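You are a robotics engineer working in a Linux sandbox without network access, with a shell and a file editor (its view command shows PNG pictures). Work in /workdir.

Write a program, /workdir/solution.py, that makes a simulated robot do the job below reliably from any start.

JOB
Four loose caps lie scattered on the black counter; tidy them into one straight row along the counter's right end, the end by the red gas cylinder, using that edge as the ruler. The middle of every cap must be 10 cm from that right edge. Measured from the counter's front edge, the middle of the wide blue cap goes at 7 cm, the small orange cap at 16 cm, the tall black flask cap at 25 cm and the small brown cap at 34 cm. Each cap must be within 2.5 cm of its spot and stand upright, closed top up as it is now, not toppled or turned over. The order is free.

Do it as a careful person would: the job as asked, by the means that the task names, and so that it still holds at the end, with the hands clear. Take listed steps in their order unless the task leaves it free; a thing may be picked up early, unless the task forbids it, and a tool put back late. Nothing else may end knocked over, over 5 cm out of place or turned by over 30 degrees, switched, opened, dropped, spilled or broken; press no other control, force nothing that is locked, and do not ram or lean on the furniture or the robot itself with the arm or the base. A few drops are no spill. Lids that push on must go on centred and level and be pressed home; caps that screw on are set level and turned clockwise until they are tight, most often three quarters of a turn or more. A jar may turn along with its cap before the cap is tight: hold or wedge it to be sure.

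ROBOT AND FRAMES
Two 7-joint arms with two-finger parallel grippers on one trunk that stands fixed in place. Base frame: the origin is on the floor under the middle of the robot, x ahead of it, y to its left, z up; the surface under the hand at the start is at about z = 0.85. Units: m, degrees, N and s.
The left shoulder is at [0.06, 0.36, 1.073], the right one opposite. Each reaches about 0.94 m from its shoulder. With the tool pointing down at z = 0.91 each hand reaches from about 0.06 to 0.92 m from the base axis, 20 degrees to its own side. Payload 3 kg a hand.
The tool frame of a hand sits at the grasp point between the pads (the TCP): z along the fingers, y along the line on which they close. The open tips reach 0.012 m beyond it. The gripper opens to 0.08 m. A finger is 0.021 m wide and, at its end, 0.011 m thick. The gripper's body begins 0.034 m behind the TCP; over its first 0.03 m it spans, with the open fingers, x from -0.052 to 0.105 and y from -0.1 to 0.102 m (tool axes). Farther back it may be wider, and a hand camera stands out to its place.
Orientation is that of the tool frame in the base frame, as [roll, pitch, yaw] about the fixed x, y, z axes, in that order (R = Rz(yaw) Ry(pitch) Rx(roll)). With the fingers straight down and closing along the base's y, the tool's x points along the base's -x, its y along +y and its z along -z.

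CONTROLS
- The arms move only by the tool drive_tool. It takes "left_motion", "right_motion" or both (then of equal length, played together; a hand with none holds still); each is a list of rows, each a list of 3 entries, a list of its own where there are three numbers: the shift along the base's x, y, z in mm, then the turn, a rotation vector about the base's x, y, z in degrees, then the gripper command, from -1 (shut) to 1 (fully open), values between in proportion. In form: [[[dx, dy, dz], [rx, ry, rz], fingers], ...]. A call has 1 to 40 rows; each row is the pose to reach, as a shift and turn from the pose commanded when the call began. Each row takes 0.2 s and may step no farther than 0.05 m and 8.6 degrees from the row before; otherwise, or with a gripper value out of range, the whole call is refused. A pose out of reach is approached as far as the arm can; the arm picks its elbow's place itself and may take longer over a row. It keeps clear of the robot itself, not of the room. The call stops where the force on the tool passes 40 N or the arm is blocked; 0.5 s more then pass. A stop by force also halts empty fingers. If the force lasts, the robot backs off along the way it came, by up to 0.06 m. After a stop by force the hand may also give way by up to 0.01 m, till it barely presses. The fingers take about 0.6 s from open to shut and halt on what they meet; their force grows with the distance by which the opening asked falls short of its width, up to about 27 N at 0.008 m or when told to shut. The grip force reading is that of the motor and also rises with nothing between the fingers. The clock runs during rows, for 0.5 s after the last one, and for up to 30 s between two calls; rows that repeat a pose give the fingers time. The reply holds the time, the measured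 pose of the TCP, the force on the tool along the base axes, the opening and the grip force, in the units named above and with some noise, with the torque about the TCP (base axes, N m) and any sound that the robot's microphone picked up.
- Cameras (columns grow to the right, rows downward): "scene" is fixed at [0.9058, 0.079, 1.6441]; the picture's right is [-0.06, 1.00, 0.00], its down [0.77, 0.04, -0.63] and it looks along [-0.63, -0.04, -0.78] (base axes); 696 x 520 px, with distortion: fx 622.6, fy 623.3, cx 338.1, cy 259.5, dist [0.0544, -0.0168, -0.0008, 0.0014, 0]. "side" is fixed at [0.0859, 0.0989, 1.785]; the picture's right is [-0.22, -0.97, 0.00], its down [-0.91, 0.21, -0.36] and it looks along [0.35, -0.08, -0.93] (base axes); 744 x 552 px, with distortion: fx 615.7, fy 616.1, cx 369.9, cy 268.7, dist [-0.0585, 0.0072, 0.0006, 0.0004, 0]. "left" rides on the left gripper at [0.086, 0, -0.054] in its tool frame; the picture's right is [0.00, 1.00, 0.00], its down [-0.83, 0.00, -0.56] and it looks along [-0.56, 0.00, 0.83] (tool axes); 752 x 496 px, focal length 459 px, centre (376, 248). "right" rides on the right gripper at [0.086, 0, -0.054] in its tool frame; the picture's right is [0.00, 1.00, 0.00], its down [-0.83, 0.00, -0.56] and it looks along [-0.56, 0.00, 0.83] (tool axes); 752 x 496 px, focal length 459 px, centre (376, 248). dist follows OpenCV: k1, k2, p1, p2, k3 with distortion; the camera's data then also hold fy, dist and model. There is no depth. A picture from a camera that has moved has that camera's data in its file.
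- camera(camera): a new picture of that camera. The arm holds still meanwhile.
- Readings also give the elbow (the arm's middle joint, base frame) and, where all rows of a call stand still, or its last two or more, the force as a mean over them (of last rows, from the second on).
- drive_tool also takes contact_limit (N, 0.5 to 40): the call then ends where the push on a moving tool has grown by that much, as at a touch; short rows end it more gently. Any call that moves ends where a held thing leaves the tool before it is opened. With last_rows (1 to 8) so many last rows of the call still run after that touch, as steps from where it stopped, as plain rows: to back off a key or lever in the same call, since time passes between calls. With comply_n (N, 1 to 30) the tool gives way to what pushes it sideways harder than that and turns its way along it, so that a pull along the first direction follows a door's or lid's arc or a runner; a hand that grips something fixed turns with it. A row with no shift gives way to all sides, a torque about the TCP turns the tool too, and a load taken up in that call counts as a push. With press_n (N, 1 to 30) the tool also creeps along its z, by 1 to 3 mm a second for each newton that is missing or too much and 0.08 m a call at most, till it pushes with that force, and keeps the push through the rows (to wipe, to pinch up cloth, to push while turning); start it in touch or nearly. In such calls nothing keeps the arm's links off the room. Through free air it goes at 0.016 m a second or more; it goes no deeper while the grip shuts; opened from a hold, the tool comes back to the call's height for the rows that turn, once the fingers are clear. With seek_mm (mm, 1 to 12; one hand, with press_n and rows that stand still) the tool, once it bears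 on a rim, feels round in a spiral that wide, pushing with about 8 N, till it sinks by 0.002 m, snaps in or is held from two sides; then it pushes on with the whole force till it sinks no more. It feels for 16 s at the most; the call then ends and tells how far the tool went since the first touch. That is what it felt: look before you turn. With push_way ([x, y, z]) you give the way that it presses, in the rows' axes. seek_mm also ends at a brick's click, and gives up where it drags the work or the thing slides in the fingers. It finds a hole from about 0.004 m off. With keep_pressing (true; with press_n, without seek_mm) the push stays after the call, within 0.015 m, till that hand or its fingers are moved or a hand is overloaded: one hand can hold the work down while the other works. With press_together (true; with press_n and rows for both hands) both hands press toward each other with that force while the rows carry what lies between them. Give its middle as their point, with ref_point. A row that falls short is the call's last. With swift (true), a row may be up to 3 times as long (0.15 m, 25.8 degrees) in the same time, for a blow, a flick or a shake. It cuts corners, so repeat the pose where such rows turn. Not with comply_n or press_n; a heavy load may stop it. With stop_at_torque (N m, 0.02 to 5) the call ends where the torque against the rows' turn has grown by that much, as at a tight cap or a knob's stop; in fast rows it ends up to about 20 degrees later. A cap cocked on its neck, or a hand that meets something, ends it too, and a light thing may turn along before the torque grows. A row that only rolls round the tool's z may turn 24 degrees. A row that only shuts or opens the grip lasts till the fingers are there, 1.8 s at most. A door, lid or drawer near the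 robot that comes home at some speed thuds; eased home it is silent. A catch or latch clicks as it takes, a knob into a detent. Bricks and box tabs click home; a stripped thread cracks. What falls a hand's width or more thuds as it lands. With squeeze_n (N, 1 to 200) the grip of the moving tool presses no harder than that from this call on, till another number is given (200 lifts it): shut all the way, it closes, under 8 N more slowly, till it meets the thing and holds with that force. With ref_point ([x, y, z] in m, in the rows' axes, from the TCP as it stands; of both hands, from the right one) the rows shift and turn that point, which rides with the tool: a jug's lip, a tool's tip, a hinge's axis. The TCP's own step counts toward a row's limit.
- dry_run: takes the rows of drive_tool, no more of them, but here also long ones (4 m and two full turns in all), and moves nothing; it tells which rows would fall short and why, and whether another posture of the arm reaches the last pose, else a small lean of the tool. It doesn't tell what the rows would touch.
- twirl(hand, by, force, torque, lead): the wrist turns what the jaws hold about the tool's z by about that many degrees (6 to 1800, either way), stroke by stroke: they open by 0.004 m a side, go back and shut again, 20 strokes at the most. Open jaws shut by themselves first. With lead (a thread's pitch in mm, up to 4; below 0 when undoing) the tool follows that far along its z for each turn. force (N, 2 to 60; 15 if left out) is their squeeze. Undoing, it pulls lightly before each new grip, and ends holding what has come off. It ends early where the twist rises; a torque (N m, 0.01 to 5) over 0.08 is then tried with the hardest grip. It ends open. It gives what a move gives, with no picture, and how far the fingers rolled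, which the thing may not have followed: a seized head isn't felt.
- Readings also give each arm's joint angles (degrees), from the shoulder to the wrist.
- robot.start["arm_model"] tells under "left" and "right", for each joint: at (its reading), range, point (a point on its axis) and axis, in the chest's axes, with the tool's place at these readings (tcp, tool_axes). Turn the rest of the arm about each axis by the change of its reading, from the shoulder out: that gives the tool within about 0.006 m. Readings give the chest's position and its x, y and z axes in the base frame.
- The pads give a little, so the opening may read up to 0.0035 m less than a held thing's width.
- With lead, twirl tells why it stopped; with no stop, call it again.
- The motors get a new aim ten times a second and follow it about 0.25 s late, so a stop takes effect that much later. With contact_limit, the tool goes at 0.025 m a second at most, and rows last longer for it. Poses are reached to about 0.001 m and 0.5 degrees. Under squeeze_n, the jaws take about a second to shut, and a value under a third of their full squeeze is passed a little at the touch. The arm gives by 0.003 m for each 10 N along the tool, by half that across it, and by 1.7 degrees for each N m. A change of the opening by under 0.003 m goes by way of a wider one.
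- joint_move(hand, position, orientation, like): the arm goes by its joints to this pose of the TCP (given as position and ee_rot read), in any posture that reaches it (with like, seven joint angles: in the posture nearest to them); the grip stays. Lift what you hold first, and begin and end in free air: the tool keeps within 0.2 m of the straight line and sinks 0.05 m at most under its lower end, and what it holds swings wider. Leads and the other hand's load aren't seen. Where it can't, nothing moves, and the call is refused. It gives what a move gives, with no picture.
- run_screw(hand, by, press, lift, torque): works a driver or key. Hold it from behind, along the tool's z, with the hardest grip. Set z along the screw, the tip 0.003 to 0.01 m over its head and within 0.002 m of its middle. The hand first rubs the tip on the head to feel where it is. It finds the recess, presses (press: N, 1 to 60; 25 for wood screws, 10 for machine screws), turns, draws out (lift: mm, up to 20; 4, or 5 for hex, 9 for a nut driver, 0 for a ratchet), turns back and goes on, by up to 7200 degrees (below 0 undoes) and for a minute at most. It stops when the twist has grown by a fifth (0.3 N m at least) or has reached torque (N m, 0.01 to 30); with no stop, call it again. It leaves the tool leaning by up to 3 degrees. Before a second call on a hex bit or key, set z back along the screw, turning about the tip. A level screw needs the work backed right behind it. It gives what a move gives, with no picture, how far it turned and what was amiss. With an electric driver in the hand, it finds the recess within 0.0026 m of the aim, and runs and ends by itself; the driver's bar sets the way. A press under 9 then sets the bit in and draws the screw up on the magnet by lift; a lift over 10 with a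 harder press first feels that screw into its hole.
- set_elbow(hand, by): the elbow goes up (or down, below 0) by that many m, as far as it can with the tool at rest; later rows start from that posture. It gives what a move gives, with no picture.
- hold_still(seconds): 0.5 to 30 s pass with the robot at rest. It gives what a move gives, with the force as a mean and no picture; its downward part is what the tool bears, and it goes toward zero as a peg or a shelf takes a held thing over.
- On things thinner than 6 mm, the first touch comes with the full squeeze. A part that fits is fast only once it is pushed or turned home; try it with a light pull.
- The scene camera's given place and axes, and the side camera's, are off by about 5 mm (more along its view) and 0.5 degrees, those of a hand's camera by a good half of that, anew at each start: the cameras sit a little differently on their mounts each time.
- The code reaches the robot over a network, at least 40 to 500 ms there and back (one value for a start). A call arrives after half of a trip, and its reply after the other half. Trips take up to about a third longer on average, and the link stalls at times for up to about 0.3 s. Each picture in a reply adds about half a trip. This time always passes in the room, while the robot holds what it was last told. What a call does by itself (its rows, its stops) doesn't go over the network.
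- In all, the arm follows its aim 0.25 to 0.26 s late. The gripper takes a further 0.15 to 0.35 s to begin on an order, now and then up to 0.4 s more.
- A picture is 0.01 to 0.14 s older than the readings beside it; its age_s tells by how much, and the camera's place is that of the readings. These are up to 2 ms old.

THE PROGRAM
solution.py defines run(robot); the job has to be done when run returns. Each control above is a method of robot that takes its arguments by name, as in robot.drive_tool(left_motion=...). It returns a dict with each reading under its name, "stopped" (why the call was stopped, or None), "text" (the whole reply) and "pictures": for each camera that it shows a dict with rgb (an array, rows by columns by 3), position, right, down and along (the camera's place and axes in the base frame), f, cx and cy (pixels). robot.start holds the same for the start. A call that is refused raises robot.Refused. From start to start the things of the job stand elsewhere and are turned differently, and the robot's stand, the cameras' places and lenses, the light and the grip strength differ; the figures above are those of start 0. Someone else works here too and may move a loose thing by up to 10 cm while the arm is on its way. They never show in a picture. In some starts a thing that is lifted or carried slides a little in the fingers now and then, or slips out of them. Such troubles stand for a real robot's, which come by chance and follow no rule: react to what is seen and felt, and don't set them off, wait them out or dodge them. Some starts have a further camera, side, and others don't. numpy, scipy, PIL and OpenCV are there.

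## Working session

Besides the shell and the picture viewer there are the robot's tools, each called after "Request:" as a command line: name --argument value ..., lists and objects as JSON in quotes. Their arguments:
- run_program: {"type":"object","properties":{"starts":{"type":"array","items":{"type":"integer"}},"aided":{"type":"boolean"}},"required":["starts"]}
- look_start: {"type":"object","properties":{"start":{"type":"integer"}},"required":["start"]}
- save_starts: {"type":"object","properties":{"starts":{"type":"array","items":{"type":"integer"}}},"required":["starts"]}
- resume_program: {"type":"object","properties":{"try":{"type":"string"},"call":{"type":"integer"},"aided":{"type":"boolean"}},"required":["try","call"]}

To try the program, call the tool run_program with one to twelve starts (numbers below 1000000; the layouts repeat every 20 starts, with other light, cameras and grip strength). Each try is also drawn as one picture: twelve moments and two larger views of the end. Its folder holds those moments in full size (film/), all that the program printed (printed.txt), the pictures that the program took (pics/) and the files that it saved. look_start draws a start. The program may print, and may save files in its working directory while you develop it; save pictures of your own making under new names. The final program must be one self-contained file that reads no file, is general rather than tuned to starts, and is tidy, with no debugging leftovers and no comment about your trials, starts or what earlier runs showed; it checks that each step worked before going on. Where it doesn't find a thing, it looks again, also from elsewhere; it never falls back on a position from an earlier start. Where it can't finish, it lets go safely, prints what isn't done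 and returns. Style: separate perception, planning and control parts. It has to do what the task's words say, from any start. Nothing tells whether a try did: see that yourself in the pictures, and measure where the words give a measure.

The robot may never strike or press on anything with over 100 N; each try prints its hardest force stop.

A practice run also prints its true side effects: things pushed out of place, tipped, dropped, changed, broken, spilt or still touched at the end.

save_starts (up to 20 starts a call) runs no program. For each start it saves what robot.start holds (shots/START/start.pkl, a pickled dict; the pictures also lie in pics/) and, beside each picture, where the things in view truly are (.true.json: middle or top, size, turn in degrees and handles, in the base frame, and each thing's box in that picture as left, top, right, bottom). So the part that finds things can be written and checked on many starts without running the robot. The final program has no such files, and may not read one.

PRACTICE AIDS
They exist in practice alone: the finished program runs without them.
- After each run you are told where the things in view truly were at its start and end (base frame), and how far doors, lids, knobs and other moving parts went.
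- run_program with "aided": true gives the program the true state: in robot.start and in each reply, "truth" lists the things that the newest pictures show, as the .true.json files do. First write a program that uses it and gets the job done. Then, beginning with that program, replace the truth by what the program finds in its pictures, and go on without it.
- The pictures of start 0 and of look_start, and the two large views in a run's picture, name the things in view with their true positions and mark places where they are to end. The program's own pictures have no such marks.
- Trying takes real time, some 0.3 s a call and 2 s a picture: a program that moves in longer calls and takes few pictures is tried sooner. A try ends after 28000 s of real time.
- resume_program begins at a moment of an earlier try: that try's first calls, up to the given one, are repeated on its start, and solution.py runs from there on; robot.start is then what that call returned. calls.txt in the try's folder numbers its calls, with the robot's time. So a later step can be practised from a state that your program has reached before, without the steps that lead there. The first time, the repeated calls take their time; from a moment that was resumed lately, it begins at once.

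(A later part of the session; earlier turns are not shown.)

Request:
run_program --starts '[0,1,2,3,4,5,6,7,8,9]' --aided true

```text
start 0: the program ran to its end; ended at 318 s after 124 calls; force stops 0; side effects: none; picture: runs/013_start0/film.png
truly, at the start (base frame, m): lid middle [0.45, 0.04, 0.859], turned -90.0 degrees; right counter end top [0.45, -0.02, 0.85], turned -90.0 degrees; flask cup middle [0.32, 0.18, 0.883], turned -90.0 degrees; lid middle [0.33, 0.29, 0.859], turned -90.0 degrees; lid middle [0.34, 0.06, 0.863], turned -90.0 degrees; right pan support middle [0.615, 0.279, 0.953], turned -92.0 degrees; right burner knob middle [0.437, 0.297, 0.906], turned to 0.0 degrees (shut 0.0, open 165.0); gas stove middle [0.609, 0.406, 0.906], turned -92.0 degrees; left pan support middle [0.623, 0.549, 0.953], turned -92.0 degrees; gas hose middle [0.729, -0.189, 0.743]
truly, at the end (base frame, m): lid middle [0.591, -0.048, 0.859], turned -99.0 degrees; right counter end top [0.45, -0.02, 0.85], turned -90.0 degrees; flask cup middle [0.501, -0.05, 0.883], turned -93.0 degrees; lid middle [0.412, -0.05, 0.859], turned -140.0 degrees; lid middle [0.32, -0.05, 0.863], turned -90.0 degrees; right burner knob middle [0.437, 0.297, 0.906], turned to 0.0 degrees (shut 0.0, open 165.0); right pan support middle [0.615, 0.279, 0.953], turned -92.0 degrees
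truly, parts that move: right burner knob turns from 0 (shut) to 165 (open) degrees: 0 at the start, 0 to 0 on the way, 0 at the end; right pantry cupboard door turns from 0 (shut) to 108 (open) degrees: 0 at the start, 0 to 0 on the way, 0 at the end; gas regulator switch turns from 0 (shut) to 90 (open) degrees: 90 at the start, 90 to 90 on the way, 90 at the end; left burner knob turns from 0 (shut) to 165 (open) degrees: 0 at the start, 0 to 0 on the way, 0 at the end
the black cap slipped or was stopped on the way
PREPARED lying black {'black': ([0.071, 0.327], 0, -3)}
done: all four caps stand in the row

start 1: the program ran to its end; ended at 514 s after 185 calls; force stops 0; side effects: none; picture: runs/013_start1/film.png
truly, at the start (base frame, m): lid middle [0.5, 0.04, 0.859], turned -90.0 degrees; right counter end top [0.5, -0.02, 0.85], turned -90.0 degrees; flask cup middle [0.37, 0.18, 0.883], turned -90.0 degrees; lid middle [0.38, 0.29, 0.859], turned -90.0 degrees; lid middle [0.39, 0.06, 0.863], turned -90.0 degrees; right burner knob middle [0.487, 0.297, 0.906], turned to 0.0 degrees (shut 0.0, open 165.0); right pan support middle [0.665, 0.279, 0.953], turned -92.0 degrees; gas stove middle [0.659, 0.406, 0.906], turned -92.0 degrees; left burner knob middle [0.495, 0.566, 0.906], turned to 0.0 degrees (shut 0.0, open 165.0); left pan support middle [0.673, 0.549, 0.953], turned -92.0 degrees; gas hose middle [0.779, -0.189, 0.743]
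truly, at the end (base frame, m): lid middle [0.639, -0.048, 0.859], turned -130.0 degrees; right counter end top [0.5, -0.02, 0.85], turned -90.0 degrees; flask cup middle [0.55, -0.048, 0.883], turned -90.0 degrees; lid middle [0.46, -0.048, 0.859], turned -19.0 degrees; lid middle [0.368, -0.051, 0.863], turned -178.0 degrees; right burner knob middle [0.487, 0.297, 0.906], turned to 0.0 degrees (shut 0.0, open 165.0); right pan support middle [0.665, 0.279, 0.953], turned -92.0 degrees; left burner knob middle [0.495, 0.566, 0.906], turned to 0.0 degrees (shut 0.0, open 165.0)
truly, parts that move: right burner knob turns from 0 (shut) to 165 (open) degrees: 0 at the start, 0 to 0 on the way, 0 at the end; left burner knob turns from 0 (shut) to 165 (open) degrees: 0 at the start, 0 to 0 on the way, 0 at the end; gas regulator switch turns from 0 (shut) to 90 (open) degrees: 90 at the start, 90 to 90 on the way, 90 at the end
PREPARED lying blue {'blue': ([0.088, 0.079], 90, -40)}
done: all four caps stand in the row

start 2: the program ran to its end; ended at 258 s after 104 calls; force stops 0; side effects: none; picture: runs/013_start2/film.png
truly, at the start (base frame, m): lid middle [0.5, -0.01, 0.859], turned -90.0 degrees; right counter end top [0.5, -0.07, 0.85], turned -90.0 degrees; flask cup middle [0.37, 0.13, 0.883], turned -90.0 degrees; lid middle [0.38, 0.24, 0.859], turned -90.0 degrees; lid middle [0.39, 0.01, 0.863], turned -90.0 degrees; right pan support middle [0.665, 0.229, 0.953], turned -92.0 degrees; gas stove middle [0.659, 0.356, 0.906], turned -92.0 degrees; right burner knob middle [0.487, 0.247, 0.906], turned to 0.0 degrees (shut 0.0, open 165.0); left pan support middle [0.673, 0.499, 0.953], turned -92.0 degrees
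truly, at the end (base frame, m): lid middle [0.641, -0.099, 0.859], turned -100.0 degrees; right counter end top [0.5, -0.07, 0.85], turned -90.0 degrees; flask cup middle [0.55, -0.1, 0.883], turned -90.0 degrees; lid middle [0.46, -0.1, 0.859], turned -140.0 degrees; lid middle [0.37, -0.1, 0.863], turned -90.0 degrees; right burner knob middle [0.487, 0.247, 0.906], turned to 0.0 degrees (shut 0.0, open 165.0); right pan support middle [0.665, 0.229, 0.953], turned -92.0 degrees; left burner knob middle [0.495, 0.516, 0.906], turned to 0.0 degrees (shut 0.0, open 165.0)
truly, parts that move: right burner knob turns from 0 (shut) to 165 (open) degrees: 0 at the start, 0 to 0 on the way, 0 at the end; gas regulator switch turns from 0 (shut) to 90 (open) degrees: 90 at the start, 90 to 90 on the way, 90 at the end; left burner knob turns from 0 (shut) to 165 (open) degrees: 0 at the start, 0 to 0 on the way, 0 at the end
PREPARED lying orange {'orange': ([0.08, 0.44], 0, 0)}
done: all four caps stand in the row

start 3: the program ran to its end; ended at 309 s after 127 calls; force stops 0; side effects: none; picture: runs/013_start3/film.png
truly, at the start (base frame, m): lid middle [0.5, -0.01, 0.859], turned -90.0 degrees; right counter end top [0.5, -0.07, 0.85], turned -90.0 degrees; flask cup middle [0.37, 0.13, 0.883], turned -90.0 degrees; lid middle [0.38, 0.24, 0.859], turned -90.0 degrees; lid middle [0.39, 0.01, 0.863], turned -90.0 degrees; right pan support middle [0.665, 0.229, 0.953], turned -92.0 degrees; right burner knob middle [0.487, 0.247, 0.906], turned to 0.0 degrees (shut 0.0, open 165.0); gas stove middle [0.659, 0.356, 0.906], turned -92.0 degrees; left pan support middle [0.673, 0.499, 0.953], turned -92.0 degrees; gas hose middle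 [0.779, -0.239, 0.743]
truly, at the end (base frame, m): lid middle [0.64, -0.1, 0.859], turned -120.0 degrees; right counter end top [0.5, -0.07, 0.85], turned -90.0 degrees; flask cup middle [0.548, -0.101, 0.883], turned -90.0 degrees; lid middle [0.459, -0.1, 0.859], turned -100.0 degrees; lid middle [0.369, -0.101, 0.863], turned -91.0 degrees; right burner knob middle [0.487, 0.247, 0.906], turned to 0.0 degrees (shut 0.0, open 165.0); right pan support middle [0.665, 0.229, 0.953], turned -92.0 degrees; marble mortar middle [0.453, 0.75, 0.877], turned -90.0 degrees; marble pestle middle [0.485, 0.689, 0.865], turned -134.0 degrees
truly, parts that move: right burner knob turns from 0 (shut) to 165 (open) degrees: 0 at the start, 0 to 0 on the way, 0 at the end; right pantry cupboard door turns from 0 (shut) to 108 (open) degrees: 0 at the start, 0 to 0 on the way, 0 at the end
the blue cap wasn't gripped
PREPARED upside blue {'blue': ([0.09, 0.21], 0, 0)}
done: all four caps stand in the row

start 4: the program ran to its end; ended at 587 s after 231 calls; force stops 0; side effects: none; picture: runs/013_start4/film.png
truly, at the start (base frame, m): lid middle [0.55, -0.06, 0.859], turned -90.0 degrees; right counter end top [0.55, -0.12, 0.85], turned -90.0 degrees; flask cup middle [0.42, 0.08, 0.883], turned -90.0 degrees; lid middle [0.43, 0.19, 0.859], turned -90.0 degrees; lid middle [0.44, -0.04, 0.863], turned -90.0 degrees; right burner knob middle [0.537, 0.197, 0.906], turned to 0.0 degrees (shut 0.0, open 165.0); right pan support middle [0.715, 0.179, 0.953], turned -92.0 degrees; gas stove middle [0.709, 0.305, 0.906], turned -92.0 degrees; left pan support middle [0.723, 0.449, 0.953], turned -92.0 degrees
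truly, at the end (base frame, m): lid middle [0.688, -0.151, 0.859], turned -100.0 degrees; right counter end top [0.55, -0.12, 0.85], turned -90.0 degrees; flask cup middle [0.607, -0.151, 0.883], turned -90.0 degrees; lid middle [0.517, -0.159, 0.859], turned -13.0 degrees; lid middle [0.421, -0.149, 0.863], turned -90.0 degrees; right burner knob middle [0.537, 0.197, 0.906], turned to 0.0 degrees (shut 0.0, open 165.0); right pan support middle [0.715, 0.179, 0.953], turned -92.0 degrees
truly, parts that move: right burner knob turns from 0 (shut) to 165 (open) degrees: 0 at the start, 0 to 0 on the way, 0 at the end; gas regulator switch turns from 0 (shut) to 90 (open) degrees: 90 at the start, 90 to 90 on the way, 90 at the end; left burner knob turns from 0 (shut) to 165 (open) degrees: 0 at the start, 0 to 0 on the way, 0 at the end
PREPARED lying orange {'orange': ([0.173, 0.156], 180, 38)}
done: all four caps stand in the row

start 5: the program ran to its end; ended at 326 s after 121 calls; force stops 0; side effects: none; picture: runs/013_start5/film.png
truly, at the start (base frame, m): lid middle [0.55, -0.01, 0.859], turned -90.0 degrees; right counter end top [0.55, -0.07, 0.85], turned -90.0 degrees; flask cup middle [0.42, 0.13, 0.883], turned -90.0 degrees; lid middle [0.43, 0.24, 0.859], turned -90.0 degrees; lid middle [0.44, 0.01, 0.863], turned -90.0 degrees; right burner knob middle [0.537, 0.247, 0.906], turned to 0.0 degrees (shut 0.0, open 165.0); right pan support middle [0.715, 0.229, 0.953], turned -92.0 degrees; gas stove middle [0.709, 0.355, 0.906], turned -92.0 degrees; left burner knob middle [0.545, 0.516, 0.906], turned to 0.0 degrees (shut 0.0, open 165.0); left pan support middle [0.723, 0.499, 0.953], turned -92.0 degrees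; gas hose middle [0.829, -0.239, 0.743]
truly, at the end (base frame, m): lid middle [0.689, -0.1, 0.859], turned -100.0 degrees; right counter end top [0.55, -0.07, 0.85], turned -90.0 degrees; flask cup middle [0.597, -0.104, 0.886], turned -130.0 degrees; lid middle [0.514, -0.1, 0.859], turned -150.0 degrees; lid middle [0.42, -0.101, 0.863], turned -90.0 degrees; right burner knob middle [0.537, 0.247, 0.906], turned to 0.0 degrees (shut 0.0, open 165.0); right pan support middle [0.715, 0.229, 0.953], turned -92.0 degrees; left burner knob middle [0.545, 0.516, 0.906], turned to 0.0 degrees (shut 0.0, open 165.0)
truly, parts that move: right burner knob turns from 0 (shut) to 165 (open) degrees: 0 at the start, 0 to 0 on the way, 0 at the end; left burner knob turns from 0 (shut) to 165 (open) degrees: 0 at the start, 0 to 0 on the way, 0 at the end; right pantry cupboard door turns from 0 (shut) to 108 (open) degrees: 0 at the start, 0 to 0 on the way, 0 at the end; gas regulator switch turns from 0 (shut) to 90 (open) degrees: 90 at the start, 90 to 90 on the way, 90 at the end
PREPARED lying black {'black': ([0.247, 0.096], 90, -40)}
done: all four caps stand in the row

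start 6: the program ran to its end; ended at 934 s after 285 calls; force stops 0; side effects: none; picture: runs/013_start6/film.png
truly, at the start (base frame, m): lid middle [0.5, -0.01, 0.859], turned -90.0 degrees; right counter end top [0.5, -0.07, 0.85], turned -90.0 degrees; flask cup middle [0.37, 0.13, 0.883], turned -90.0 degrees; lid middle [0.38, 0.24, 0.859], turned -90.0 degrees; lid middle [0.39, 0.01, 0.863], turned -90.0 degrees; right pan support middle [0.665, 0.229, 0.953], turned -92.0 degrees; gas stove middle [0.659, 0.356, 0.906], turned -92.0 degrees; left pan support middle [0.673, 0.499, 0.953], turned -92.0 degrees; right burner knob middle [0.487, 0.247, 0.906], turned to 0.0 degrees (shut 0.0, open 165.0); gas hose middle [0.779, -0.238, 0.743]
truly, at the end (base frame, m): lid middle [0.64, -0.1, 0.859], turned -100.0 degrees; right counter end top [0.5, -0.07, 0.85], turned -90.0 degrees; flask cup middle [0.549, -0.1, 0.883], turned -90.0 degrees; lid middle [0.379, 0.081, 0.859], turned -173.0 degrees; lid middle [0.362, -0.14, 0.863], turned -90.0 degrees; right burner knob middle [0.487, 0.247, 0.906], turned to 0.0 degrees (shut 0.0, open 165.0); right pan support middle [0.665, 0.229, 0.953], turned -92.0 degrees; gas stove middle [0.659, 0.356, 0.906], turned -92.0 degrees; left burner knob middle [0.495, 0.517, 0.906], turned to 0.0 degrees (shut 0.0, open 165.0)
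truly, parts that move: right burner knob turns from 0 (shut) to 165 (open) degrees: 0 at the start, 0 to 0 on the way, 0 at the end; right pantry cupboard door turns from 0 (shut) to 108 (open) degrees: 0 at the start, 0 to 0 on the way, 0 at the end; gas regulator switch turns from 0 (shut) to 90 (open) degrees: 90 at the start, 90 to 90 on the way, 90 at the end; left burner knob turns from 0 (shut) to 165 (open) degrees: 0 at the start, 0 to 0 on the way, 0 at the end
PREPARED upside orange {'orange': ([0.156, 0.169], 180, 18)}
the orange cap is no longer where it was
the brown cap is no longer where it was
the orange cap wasn't gripped
stopped: row 1 steps farther than a row can; nothing moved
not done: the blue cap isn't known to stand at its place
not done: the orange cap isn't known to stand at its place

start 7: the program ran to its end; ended at 604 s after 229 calls; force stops 0; side effects: none; picture: runs/013_start7/film.png
truly, at the start (base frame, m): lid middle [0.5, 0.04, 0.859], turned -90.0 degrees; right counter end top [0.5, -0.02, 0.85], turned -90.0 degrees; flask cup middle [0.37, 0.18, 0.883], turned -90.0 degrees; lid middle [0.38, 0.29, 0.859], turned -90.0 degrees; lid middle [0.39, 0.06, 0.863], turned -90.0 degrees; right pan support middle [0.665, 0.279, 0.953], turned -92.0 degrees; right burner knob middle [0.487, 0.297, 0.906], turned to 0.0 degrees (shut 0.0, open 165.0); gas stove middle [0.659, 0.406, 0.906], turned -92.0 degrees; left pan support middle [0.673, 0.549, 0.953], turned -92.0 degrees; left burner knob middle [0.495, 0.566, 0.906], turned to 0.0 degrees (shut 0.0, open 165.0)
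truly, at the end (base frame, m): lid middle [0.641, -0.049, 0.859], turned -100.0 degrees; right counter end top [0.5, -0.02, 0.85], turned -90.0 degrees; flask cup middle [0.551, -0.051, 0.883], turned -90.0 degrees; lid middle [0.461, -0.05, 0.859], turned 163.0 degrees; lid middle [0.371, -0.049, 0.863], turned -90.0 degrees; right burner knob middle [0.487, 0.297, 0.906], turned to 0.0 degrees (shut 0.0, open 165.0); right pan support middle [0.665, 0.279, 0.953], turned -92.0 degrees; left burner knob middle [0.495, 0.566, 0.906], turned to 0.0 degrees (shut 0.0, open 165.0)
truly, parts that move: right burner knob turns from 0 (shut) to 165 (open) degrees: 0 at the start, 0 to 0 on the way, 0 at the end; left burner knob turns from 0 (shut) to 165 (open) degrees: 0 at the start, 0 to 0 on the way, 0 at the end; gas regulator switch turns from 0 (shut) to 90 (open) degrees: 90 at the start, 90 to 90 on the way, 90 at the end
PREPARED lying orange {'orange': ([0.143, 0.179], 180, 54)}
done: all four caps stand in the row

start 8: the program ran to its end; ended at 470 s after 184 calls; force stops 0; side effects: none; picture: runs/013_start8/film.png
truly, at the start (base frame, m): lid middle [0.5, 0.04, 0.859], turned -90.0 degrees; right counter end top [0.5, -0.02, 0.85], turned -90.0 degrees; flask cup middle [0.37, 0.18, 0.883], turned -90.0 degrees; lid middle [0.38, 0.29, 0.859], turned -90.0 degrees; lid middle [0.39, 0.06, 0.863], turned -90.0 degrees; right burner knob middle [0.487, 0.297, 0.906], turned to 0.0 degrees (shut 0.0, open 165.0); right pan support middle [0.665, 0.279, 0.953], turned -92.0 degrees; gas stove middle [0.659, 0.406, 0.906], turned -92.0 degrees; left burner knob middle [0.495, 0.566, 0.906], turned to 0.0 degrees (shut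 0.0, open 165.0); left pan support middle [0.673, 0.549, 0.953], turned -92.0 degrees; gas hose middle [0.779, -0.189, 0.743]
truly, at the end (base frame, m): lid middle [0.641, -0.051, 0.859], turned -172.0 degrees; right counter end top [0.5, -0.02, 0.85], turned -90.0 degrees; flask cup middle [0.552, -0.049, 0.883], turned -89.0 degrees; lid middle [0.46, -0.05, 0.859], turned -74.0 degrees; lid middle [0.37, -0.051, 0.863], turned -90.0 degrees; right burner knob middle [0.487, 0.297, 0.906], turned to 0.0 degrees (shut 0.0, open 165.0); right pan support middle [0.665, 0.279, 0.953], turned -92.0 degrees; left burner knob middle [0.495, 0.566, 0.906], turned to 0.0 degrees (shut 0.0, open 165.0)
truly, parts that move: right burner knob turns from 0 (shut) to 165 (open) degrees: 0 at the start, 0 to 0 on the way, 0 at the end; left burner knob turns from 0 (shut) to 165 (open) degrees: 0 at the start, 0 to 0 on the way, 0 at the end; right pantry cupboard door turns from 0 (shut) to 108 (open) degrees: 0 at the start, 0 to 0 on the way, 0 at the end; gas regulator switch turns from 0 (shut) to 90 (open) degrees: 90 at the start, 90 to 90 on the way, 90 at the end
PREPARED lying brown {'brown': ([0.344, 0.106], 180, 16)}
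done: all four caps stand in the row

start 9: the program ran to its end; ended at 611 s after 236 calls; force stops 0; side effects: none; picture: runs/013_start9/film.png
truly, at the start (base frame, m): lid middle [0.5, -0.06, 0.859], turned -90.0 degrees; right counter end top [0.5, -0.12, 0.85], turned -90.0 degrees; flask cup middle [0.37, 0.08, 0.883], turned -90.0 degrees; lid middle [0.38, 0.19, 0.859], turned -90.0 degrees; lid middle [0.39, -0.04, 0.863], turned -90.0 degrees; right burner knob middle [0.487, 0.197, 0.906], turned to 0.0 degrees (shut 0.0, open 165.0); right pan support middle [0.665, 0.179, 0.953], turned -92.0 degrees; gas stove middle [0.659, 0.306, 0.906], turned -92.0 degrees; left pan support middle [0.673, 0.449, 0.953], turned -92.0 degrees; gas hose middle [0.779, -0.289, 0.743]
truly, at the end (base frame, m): lid middle [0.64, -0.151, 0.859], turned -100.0 degrees; right counter end top [0.5, -0.12, 0.85], turned -90.0 degrees; flask cup middle [0.551, -0.151, 0.883], turned 39.0 degrees; lid middle [0.46, -0.15, 0.859], turned -90.0 degrees; lid middle [0.371, -0.149, 0.863], turned -90.0 degrees; right burner knob middle [0.487, 0.197, 0.906], turned to 0.0 degrees (shut 0.0, open 165.0); right pan support middle [0.665, 0.179, 0.953], turned -92.0 degrees
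truly, parts that move: right burner knob turns from 0 (shut) to 165 (open) degrees: 0 at the start, 0 to 0 on the way, 0 at the end; right pantry cupboard door turns from 0 (shut) to 108 (open) degrees: 0 at the start, 0 to 0 on the way, 0 at the end; gas regulator switch turns from 0 (shut) to 90 (open) degrees: 90 at the start, 90 to 90 on the way, 90 at the end; left burner knob turns from 0 (shut) to 165 (open) degrees: 0 at the start, 0 to 0 on the way, 0 at the end
PREPARED lying black {'black': ([0.199, 0.128], 90, 10)}
the orange cap touched down too early and was taken back
done: all four caps stand in the row
```

```bash
cd /workdir && echo ==5; grep -E "^# (locate|look_c|choose|note)|truth|sightings \[\(" runs/013_start5/trace.txt | cut -c1-250 | head -60; echo ==6; grep -E "^# (locate|look_c|choose|note)" runs/013_start6/trace.txt | cut -c1-290; tail -22 runs/013_start6/trace.txt | cut -c1-330
```

```text
==5
  truth [([0.689, -0.1, 0.859], 0.018, 0), ([0.597, -0.104, 0.886], 0.066, 90), ([0.43, 0.24, 0.859], 0.018, 0), ([0.42, -0.101, 0.863], 0.026, 0)]
  truth [([0.689, -0.1, 0.859], 0.018, 0), ([0.597, -0.104, 0.886], 0.066, 90), ([0.43, 0.24, 0.859], 0.018, 0), ([0.42, -0.101, 0.863], 0.026, 0)]
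  truth [([0.689, -0.1, 0.859], 0.018, 0), ([0.597, -0.104, 0.886], 0.066, 90), ([0.43, 0.24, 0.859], 0.018, 0), ([0.42, -0.101, 0.863], 0.026, 0)]
  truth [([0.689, -0.1, 0.859], 0.018, 0), ([0.597, -0.104, 0.886], 0.066, 90), ([0.43, 0.24, 0.859], 0.018, 0), ([0.42, -0.101, 0.863], 0.026, 0)]
  truth [([0.689, -0.1, 0.859], 0.018, 0), ([0.597, -0.104, 0.886], 0.066, 90), ([0.43, 0.24, 0.859], 0.018, 0), ([0.42, -0.101, 0.863], 0.026, 0)]
    sightings [([0.418, -0.099], 0, 0.97, True), ([0.418, -0.103], 0, 0.9, True), ([0.422, -0.103], 0, 0.93, True), ([0.418, -0.1], 0, 0.87, True)]
    sightings [([0.429, 0.24], 0, 0.95, True), ([0.429, 0.236], 0, 0.93, True), ([0.433, 0.236], 0, 0.95, True), ([0.428, 0.24], 0, 0.92, True)]
    sightings [([0.599, -0.107], 0, 0.59, False), ([0.602, -0.102], 0, 0.51, False), ([0.656, -0.023], 0, 0.58, False)]
    sightings [([0.687, -0.098], 0, 0.75, True), ([0.687, -0.102], 0, 0.81, True)]
  truth [([0.689, -0.1, 0.859], 0.018, 0), ([0.597, -0.104, 0.886], 0.066, 90), ([0.43, 0.24, 0.859], 0.018, 0), ([0.42, -0.101, 0.863], 0.026, 0)]
    sightings [([0.42, -0.101], 0, 0.96, True)]
    sightings [([0.431, 0.239], 0, 0.95, True)]
    sightings [([0.598, -0.105], 0, 0.61, False)]
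    sightings [([0.69, -0.101], 0, 0.81, True)]
  truth [([0.689, -0.1, 0.859], 0.018, 0), ([0.597, -0.104, 0.886], 0.066, 90), ([0.43, 0.24, 0.859], 0.018, 0), ([0.42, -0.101, 0.863], 0.026, 0)]
    sightings [([0.42, -0.101], 0, 0.96, True), ([0.42, -0.101], 0, 0.91, True)]
    sightings [([0.431, 0.239], 0, 0.95, True), ([0.431, 0.239], 0, 0.87, True)]
    sightings [([0.598, -0.105], 0, 0.61, False)]
    sightings [([0.69, -0.101], 0, 0.81, True), ([0.69, -0.1], 0, 0.64, True)]
  truth [([0.689, -0.1, 0.859], 0.018, 0), ([0.597, -0.104, 0.886], 0.066, 90), ([0.43, 0.24, 0.859], 0.018, 0), ([0.42, -0.101, 0.863], 0.026, 0)]
    sightings [([0.42, -0.101], 0, 0.96, True), ([0.42, -0.101], 0, 0.91, True), ([0.42, -0.101], 0, 0.92, True)]
    sightings [([0.431, 0.239], 0, 0.95, True), ([0.431, 0.239], 0, 0.87, True), ([0.431, 0.239], 0, 0.95, True)]
    sightings [([0.598, -0.105], 0, 0.61, False)]
    sightings [([0.69, -0.101], 0, 0.81, True), ([0.69, -0.1], 0, 0.64, True), ([0.69, -0.1], 0, 0.93, True)]
  truth [([0.689, -0.1, 0.859], 0.018, 0), ([0.597, -0.104, 0.886], 0.066, 90), ([0.43, 0.24, 0.859], 0.018, 0), ([0.42, -0.101, 0.863], 0.026, 0)]
    sightings [([0.42, -0.101], 0, 0.96, True), ([0.42, -0.101], 0, 0.91, True), ([0.42, -0.101], 0, 0.92, True), ([0.42, -0.101], 0, 0.96, True)]
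    sightings [([0.431, 0.239], 0, 0.95, True), ([0.431, 0.239], 0, 0.87, True), ([0.431, 0.239], 0, 0.95, True)]
    sightings [([0.598, -0.105], 0, 0.61, False), ([0.66, -0.031], 0, 0.58, False)]
    sightings [([0.69, -0.101], 0, 0.81, True), ([0.69, -0.1], 0, 0.64, True), ([0.69, -0.1], 0, 0.93, True), ([0.69, -0.1], 0, 0.58, True)]
  truth [([0.689, -0.1, 0.859], 0.018, 0), ([0.597, -0.104, 0.886], 0.066, 90), ([0.43, 0.24, 0.859], 0.018, 0), ([0.42, -0.101, 0.863], 0.026, 0)]
    sightings [([0.42, -0.101], 0, 0.96, True), ([0.42, -0.101], 0, 0.91, True), ([0.42, -0.101], 0, 0.92, True), ([0.42, -0.101], 0, 0.96, True)]
    sightings [([0.431, 0.239], 0, 0.95, True), ([0.431, 0.239], 0, 0.87, True), ([0.431, 0.239], 0, 0.95, True), ([0.43, 0.239], 0, 0.92, True)]
    sightings [([0.598, -0.105], 0, 0.61, False), ([0.66, -0.031], 0, 0.58, False)]
    sightings [([0.69, -0.101], 0, 0.81, True), ([0.69, -0.1], 0, 0.64, True), ([0.69, -0.1], 0, 0.93, True), ([0.69, -0.1], 0, 0.58, True)]
  truth [([0.689, -0.1, 0.859], 0.018, 0), ([0.597, -0.104, 0.886], 0.066, 90), ([0.43, 0.24, 0.859], 0.018, 0), ([0.42, -0.101, 0.863], 0.026, 0)]
    sightings [([0.42, -0.101], 0, 0.96, True), ([0.42, -0.101], 0, 0.91, True), ([0.42, -0.101], 0, 0.92, True), ([0.42, -0.101], 0, 0.96, True)]
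    sightings [([0.431, 0.239], 0, 0.95, True), ([0.431, 0.239], 0, 0.87, True), ([0.431, 0.239], 0, 0.95, True), ([0.43, 0.239], 0, 0.92, True)]
    sightings [([0.598, -0.105], 0, 0.61, True), ([0.66, -0.031], 0, 0.58, False), ([0.596, -0.105], 0, 0.5, True)]
    sightings [([0.69, -0.101], 0, 0.81, True), ([0.69, -0.1], 0, 0.64, True), ([0.69, -0.1], 0, 0.93, True), ([0.69, -0.1], 0, 0.58, True), ([0.689, -0.101], 0, 0.78, True)]
# locate_caps 9.1s ({'blue': ([0.065, 0.0988], 0, 0), 'orange': ([0.0756, 0.4389], 0, 0), 'brown': ([0.3346, 0.0997], 0, 0), 'black': ([0.2419, 0.0948], 0, 0)}, 'lost', [], 'doubt', [])
# choose_move 1.5s ('orange', [[0.431, 0.239, 0.867, 220.0, 16.0], [0.473, 0.069, 0.867, 190.0, 16.0], [0.515, -0.1, 0.867, 160.0, 16.0]], np.float64(0.025436622688929322), np.float64(4.546654728721713))
  truth [([0.689, -0.1, 0.859], 0.018, 0), ([0.597, -0.104, 0.886], 0.066, 90), ([0.43, 0.24, 0.859], 0.018, 0), ([0.42, -0.101, 0.863], 0.026, 0)]
    sightings [([0.43, 0.24], 0, 0.98, True)]
# look_closely 1.1s ('orange', [], ([0.0751, 0.4398], 0, 0))
  truth [([0.689, -0.1, 0.859], 0.018, 0), ([0.597, -0.104, 0.886], 0.066, 90), ([0.514, -0.1, 0.859], 0.018, 0), ([0.42, -0.101, 0.863], 0.026, 0)]
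    sightings [([0.42, -0.102], 0, 0.94, True)]
    sightings [([0.515, -0.1], 0, 0.97, True)]
    sightings [([0.598, -0.105], 0, 0.58, True)]
    sightings [([0.689, -0.101], 0, 0.8, True)]
# locate_caps 1.6s ({'blue': ([0.0651, 0.0984], 0, 0), 'orange': ([0.1596, 0.0997], 0, 0), 'brown': ([0.3344, 0.0994], 0, 0), 'black': ([0.2425, 0.0948], 0, 0)}, 'lost', [], 'doubt', [])
==6
# look_closely 6.3s ('orange', [], ([0.1551, 0.1699], 180, 180))
# locate_caps 7.9s ({'blue': ([0.0689, 0.1], 0, 0), 'orange': ([0.1551, 0.1699], 180, 180), 'black': ([0.2477, 0.0992], 0, 0), 'brown': ([0.3379, 0.1002], 0, 0)}, 'lost', [], 'doubt', ['orange'])
# choose_move 55.6s ('blue', [[0.37, -0.1, 0.868, 40.0, 0.0], [0.365, -0.08, 0.868, 40.0, 0.0], [0.361, -0.06, 0.868, 40.0, 0.0]], 0.026, np.float64(0.25405921495473327))
# look_closely 1.3s ('blue', [], ([0.0679, 0.099], 0, 0))
# look_closely 6.2s ('orange', [], ([0.1548, 0.1682], 180, 0))
# locate_caps 14.9s ({'blue': ([0.0627, 0.1409], 0, 0), 'orange': ([0.1548, 0.1682], 180, 0), 'black': ([0.2482, 0.0989], 0, 0), 'brown': ([0.3384, 0.0999], 0, 0)}, 'lost', [], 'doubt', ['orange'])
# choose_move 87.0s ('orange', [[0.456, -0.032, 0.865, 100.0, 0.0], [0.418, 0.024, 0.865, 75.0, 0.0], [0.381, 0.08, 0.865, 50.0, 0.0]], 0.025, np.float64(13.70960931485988))
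# look_closely 4.8s ('orange', None, ([0.1548, 0.1682], 180, 0))
# note_mishap 0.0s ('orange', 'is no longer where it was')
# look_closely 5.8s ('orange', [], ([0.1549, 0.1683], 180, 0))
# locate_caps 14.5s ({'blue': ([0.0626, 0.1412], 0, 0), 'orange': ([0.1549, 0.1683], 180, 0), 'black': ([0.2482, 0.0989], 0, 0), 'brown': ([0.3384, 0.1003], 0, 0)}, 'lost', [], 'doubt', ['orange'])
# choose_move 92.4s ('orange', [[0.456, -0.032, 0.865, 100.0, 0.0], [0.418, 0.024, 0.865, 50.0, 0.0], [0.381, 0.08, 0.865, 0.0, 0.0]], 0.025, np.float64(14.122019195702215))
# look_closely 4.9s ('orange', [], ([0.1544, 0.1696], 180, 180))
# look_closely 5.1s ('orange', None, ([0.0791, 0.2791], 90, 140))
# look_closely 4.3s ('brown', [], ([0.0773, 0.2822], 180, 180))
# locate_caps 24.3s ({'blue': ([0.062, 0.1413], 0, 0), 'orange': ([0.0791, 0.2791], 90, 140), 'black': ([0.2479, 0.1004], 0, 0), 'brown': ([0.0773, 0.2822], 180, 180)}, 'lost', [], 'doubt', ['brown', 'orange'])
# choose_move 141.6s ('blue', [[0.363, -0.059, 0.868, 40.0, 0.0], [0.362, -0.099, 0.868, 40.0, 0.0], [0.361, -0.14, 0.868, 40.0, 0.0]], 0.026, np.float64(0.5020993247632147))
# look_closely 1.2s ('blue', [], ([0.0615, 0.1409], 0, 0))
# look_closely 5.2s ('orange', None, ([0.0789, 0.2791], 90, 139))
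# look_closely 4.7s ('brown', [], ([0.0777, 0.2808], 180, 0))
# locate_caps 39.0s ({'blue': ([0.0616, 0.0603], 0, 0), 'orange': ([0.0789, 0.2791], 90, 139), 'black': ([0.2481, 0.1001], 0, 0), 'brown': ([0.0777, 0.2808], 180, 0)}, 'lost', [], 'doubt', ['brown', 'orange'])
# choose_move 152.3s ('orange', [[0.373, 0.085, 0.87, -41.0, -32.0], [0.361, 0.235, 0.871, 142.462, 30.423], [0.381, 0.28, 0.871, 200.0, 50.0]], np.float64(0.045617065997873074), np.float64(13.457790375073756))
# look_closely 6.1s ('orange', ['orange'], ([0.0783, 0.2808], 180, 0))
# choose_move 159.8s ('brown', [[0.379, 0.081, 0.865, 0.0, 0.0], [0.386, 0.285, 0.865, 0.0, 0.0], [0.381, 0.28, 0.865, 0.0, 0.0]], np.float64(0.028000000000000025), np.float64(19.205728741226125))
# look_closely 3.7s ('brown', None, ([0.0777, 0.2808], 180, 0))
# note_mishap 0.0s ('brown', 'is no longer where it was')
# look_closely 4.0s ('orange', None, ([0.0782, 0.2808], 180, 0))
# look_closely 5.4s ('brown', [], ([0.338, 0.0997], 0, 0))
# locate_caps 21.6s ({'blue': ([0.0617, 0.0602], 0, 0), 'orange': ([0.0782, 0.2808], 180, 0), 'black': ([0.2479, 0.0994], 0, 0), 'brown': ([0.338, 0.0997], 0, 0)}, 'lost', [], 'doubt', ['orange'])
# choose_move 6.0s ('orange', [[0.379, 0.081, 0.869, 230.0, 50.0], [0.386, -0.015, 0.872, 144.142, -20.404], [0.381, 0.0, 0.872, 130.0, -32.0]], 0.025, np.float64(8.906798722803174))
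# look_closely 4.9s ('orange', [], ([0.0774, 0.2792], 180, 180))
# note_mishap 0.0s ('orange', "wasn't gripped")
    sightings []
    sightings [([0.379, 0.081], 180, 0.98, True), ([0.379, 0.081], 180, 0.95, True), ([0.379, 0.081], 180, 0.97, True), ([0.38, 0.081], 180, 0.97, True), ([0.379, 0.08], 180, 0.97, True)]
drive_tool 21 {} 911.5 [0.3879, 0.0743, 1.0472] [-176.3, -51.6, 39.2] w 0.0796 F [0.2, -0.4, 0.3] j [-98.5, 1.7, 164.5, 148.0, 49.0, -23.5, -209.8] 
drive_tool 21 {} 912.6 [0.3914, 0.0712, 1.0464] [-174.6, -52.4, 34.5] w 0.0796 F [0.2, -0.2, -0.2] j [-97.8, 0.5, 164.4, 147.3, 51.9, -25.7, -208.9] 
# move 0.0s (False, array([ 0.561, -0.08 ,  1.15 ,  0.   , 22.   ]), 'err mm', array([-169.6,  151.2, -103.6]))
hold_still  {'seconds': 0.5} 913.9 [0.3913, 0.0713, 1.0464] [-174.6, -52.4, 34.5] w 0.0796 F [-0.3, 0.3, 0.2] j [-97.8, 0.5, 164.5, 147.3, 52.0, -25.7, -209.0] 
camera taken
  truth [([0.64, -0.1, 0.859], 0.018, 0), ([0.549, -0.1, 0.883], 0.066, 0), ([0.379, 0.081, 0.859], 0.018, 180), ([0.362, -0.14, 0.863], 0.026, 0)]
    sightings []
    sightings [([0.379, 0.081], 180, 0.99, True), ([0.38, 0.081], 180, 0.99, True), ([0.38, 0.081], 180, 0.98, True)]
    sightings []
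    sightings [([0.379, 0.081], 180, 0.98, True), ([0.379, 0.081], 180, 0.95, True), ([0.379, 0.081], 180, 0.97, True), ([0.38, 0.081], 180, 0.97, True), ([0.379, 0.08], 180, 0.97, True), ([0.379, 0.081], 180, 0.98, True)]
drive_tool 12 {} 922.1 [0.3909, 0.0715, 1.0453] [-174.5, -52.9, 33.9] w 0.0796 F [-0.3, 0.2, 0.2] j [-97.7, 0.1, 164.4, 147.5, 51.2, -26.7, -207.5] 
drive_tool 12 {} 926.7 [0.4038, 0.1244, 1.0891] [-154.1, -42.1, -28.6] w 0.0796 F [0.8, 0.6, 1.1] j [-32.9, -63.8, 85.2, 128.7, 48.1, 31.3, -129.9] 
# move 0.0s (False, array([  0.421,   0.2  ,   1.15 , 100.   ,  10.   ]), 'err mm', array([-17.2, -75.6, -60.9]))
hold_still  {'seconds': 0.5} 928.2 [0.4039, 0.1242, 1.0886] [-154.2, -42.1, -28.6] w 0.0796 F [-1.4, 0.2, 0.0] j [-32.9, -63.8, 85.2, 128.8, 48.1, 31.2, -130.0] 
camera taken
  truth [([0.64, -0.1, 0.859], 0.018, 0), ([0.549, -0.1, 0.883], 0.066, 0), ([0.379, 0.081, 0.859], 0.018, 180), ([0.362, -0.14, 0.863], 0.026, 0)]
    sightings []
    sightings [([0.379, 0.081], 180, 0.99, True), ([0.38, 0.081], 180, 0.99, True), ([0.38, 0.081], 180, 0.98, True)]
    sightings []
    sightings [([0.379, 0.081], 180, 0.98, True), ([0.379, 0.081], 180, 0.95, True), ([0.379, 0.081], 180, 0.97, True), ([0.38, 0.081], 180, 0.97, True), ([0.379, 0.08], 180, 0.97, True), ([0.379, 0.081], 180, 0.98, True)]
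```

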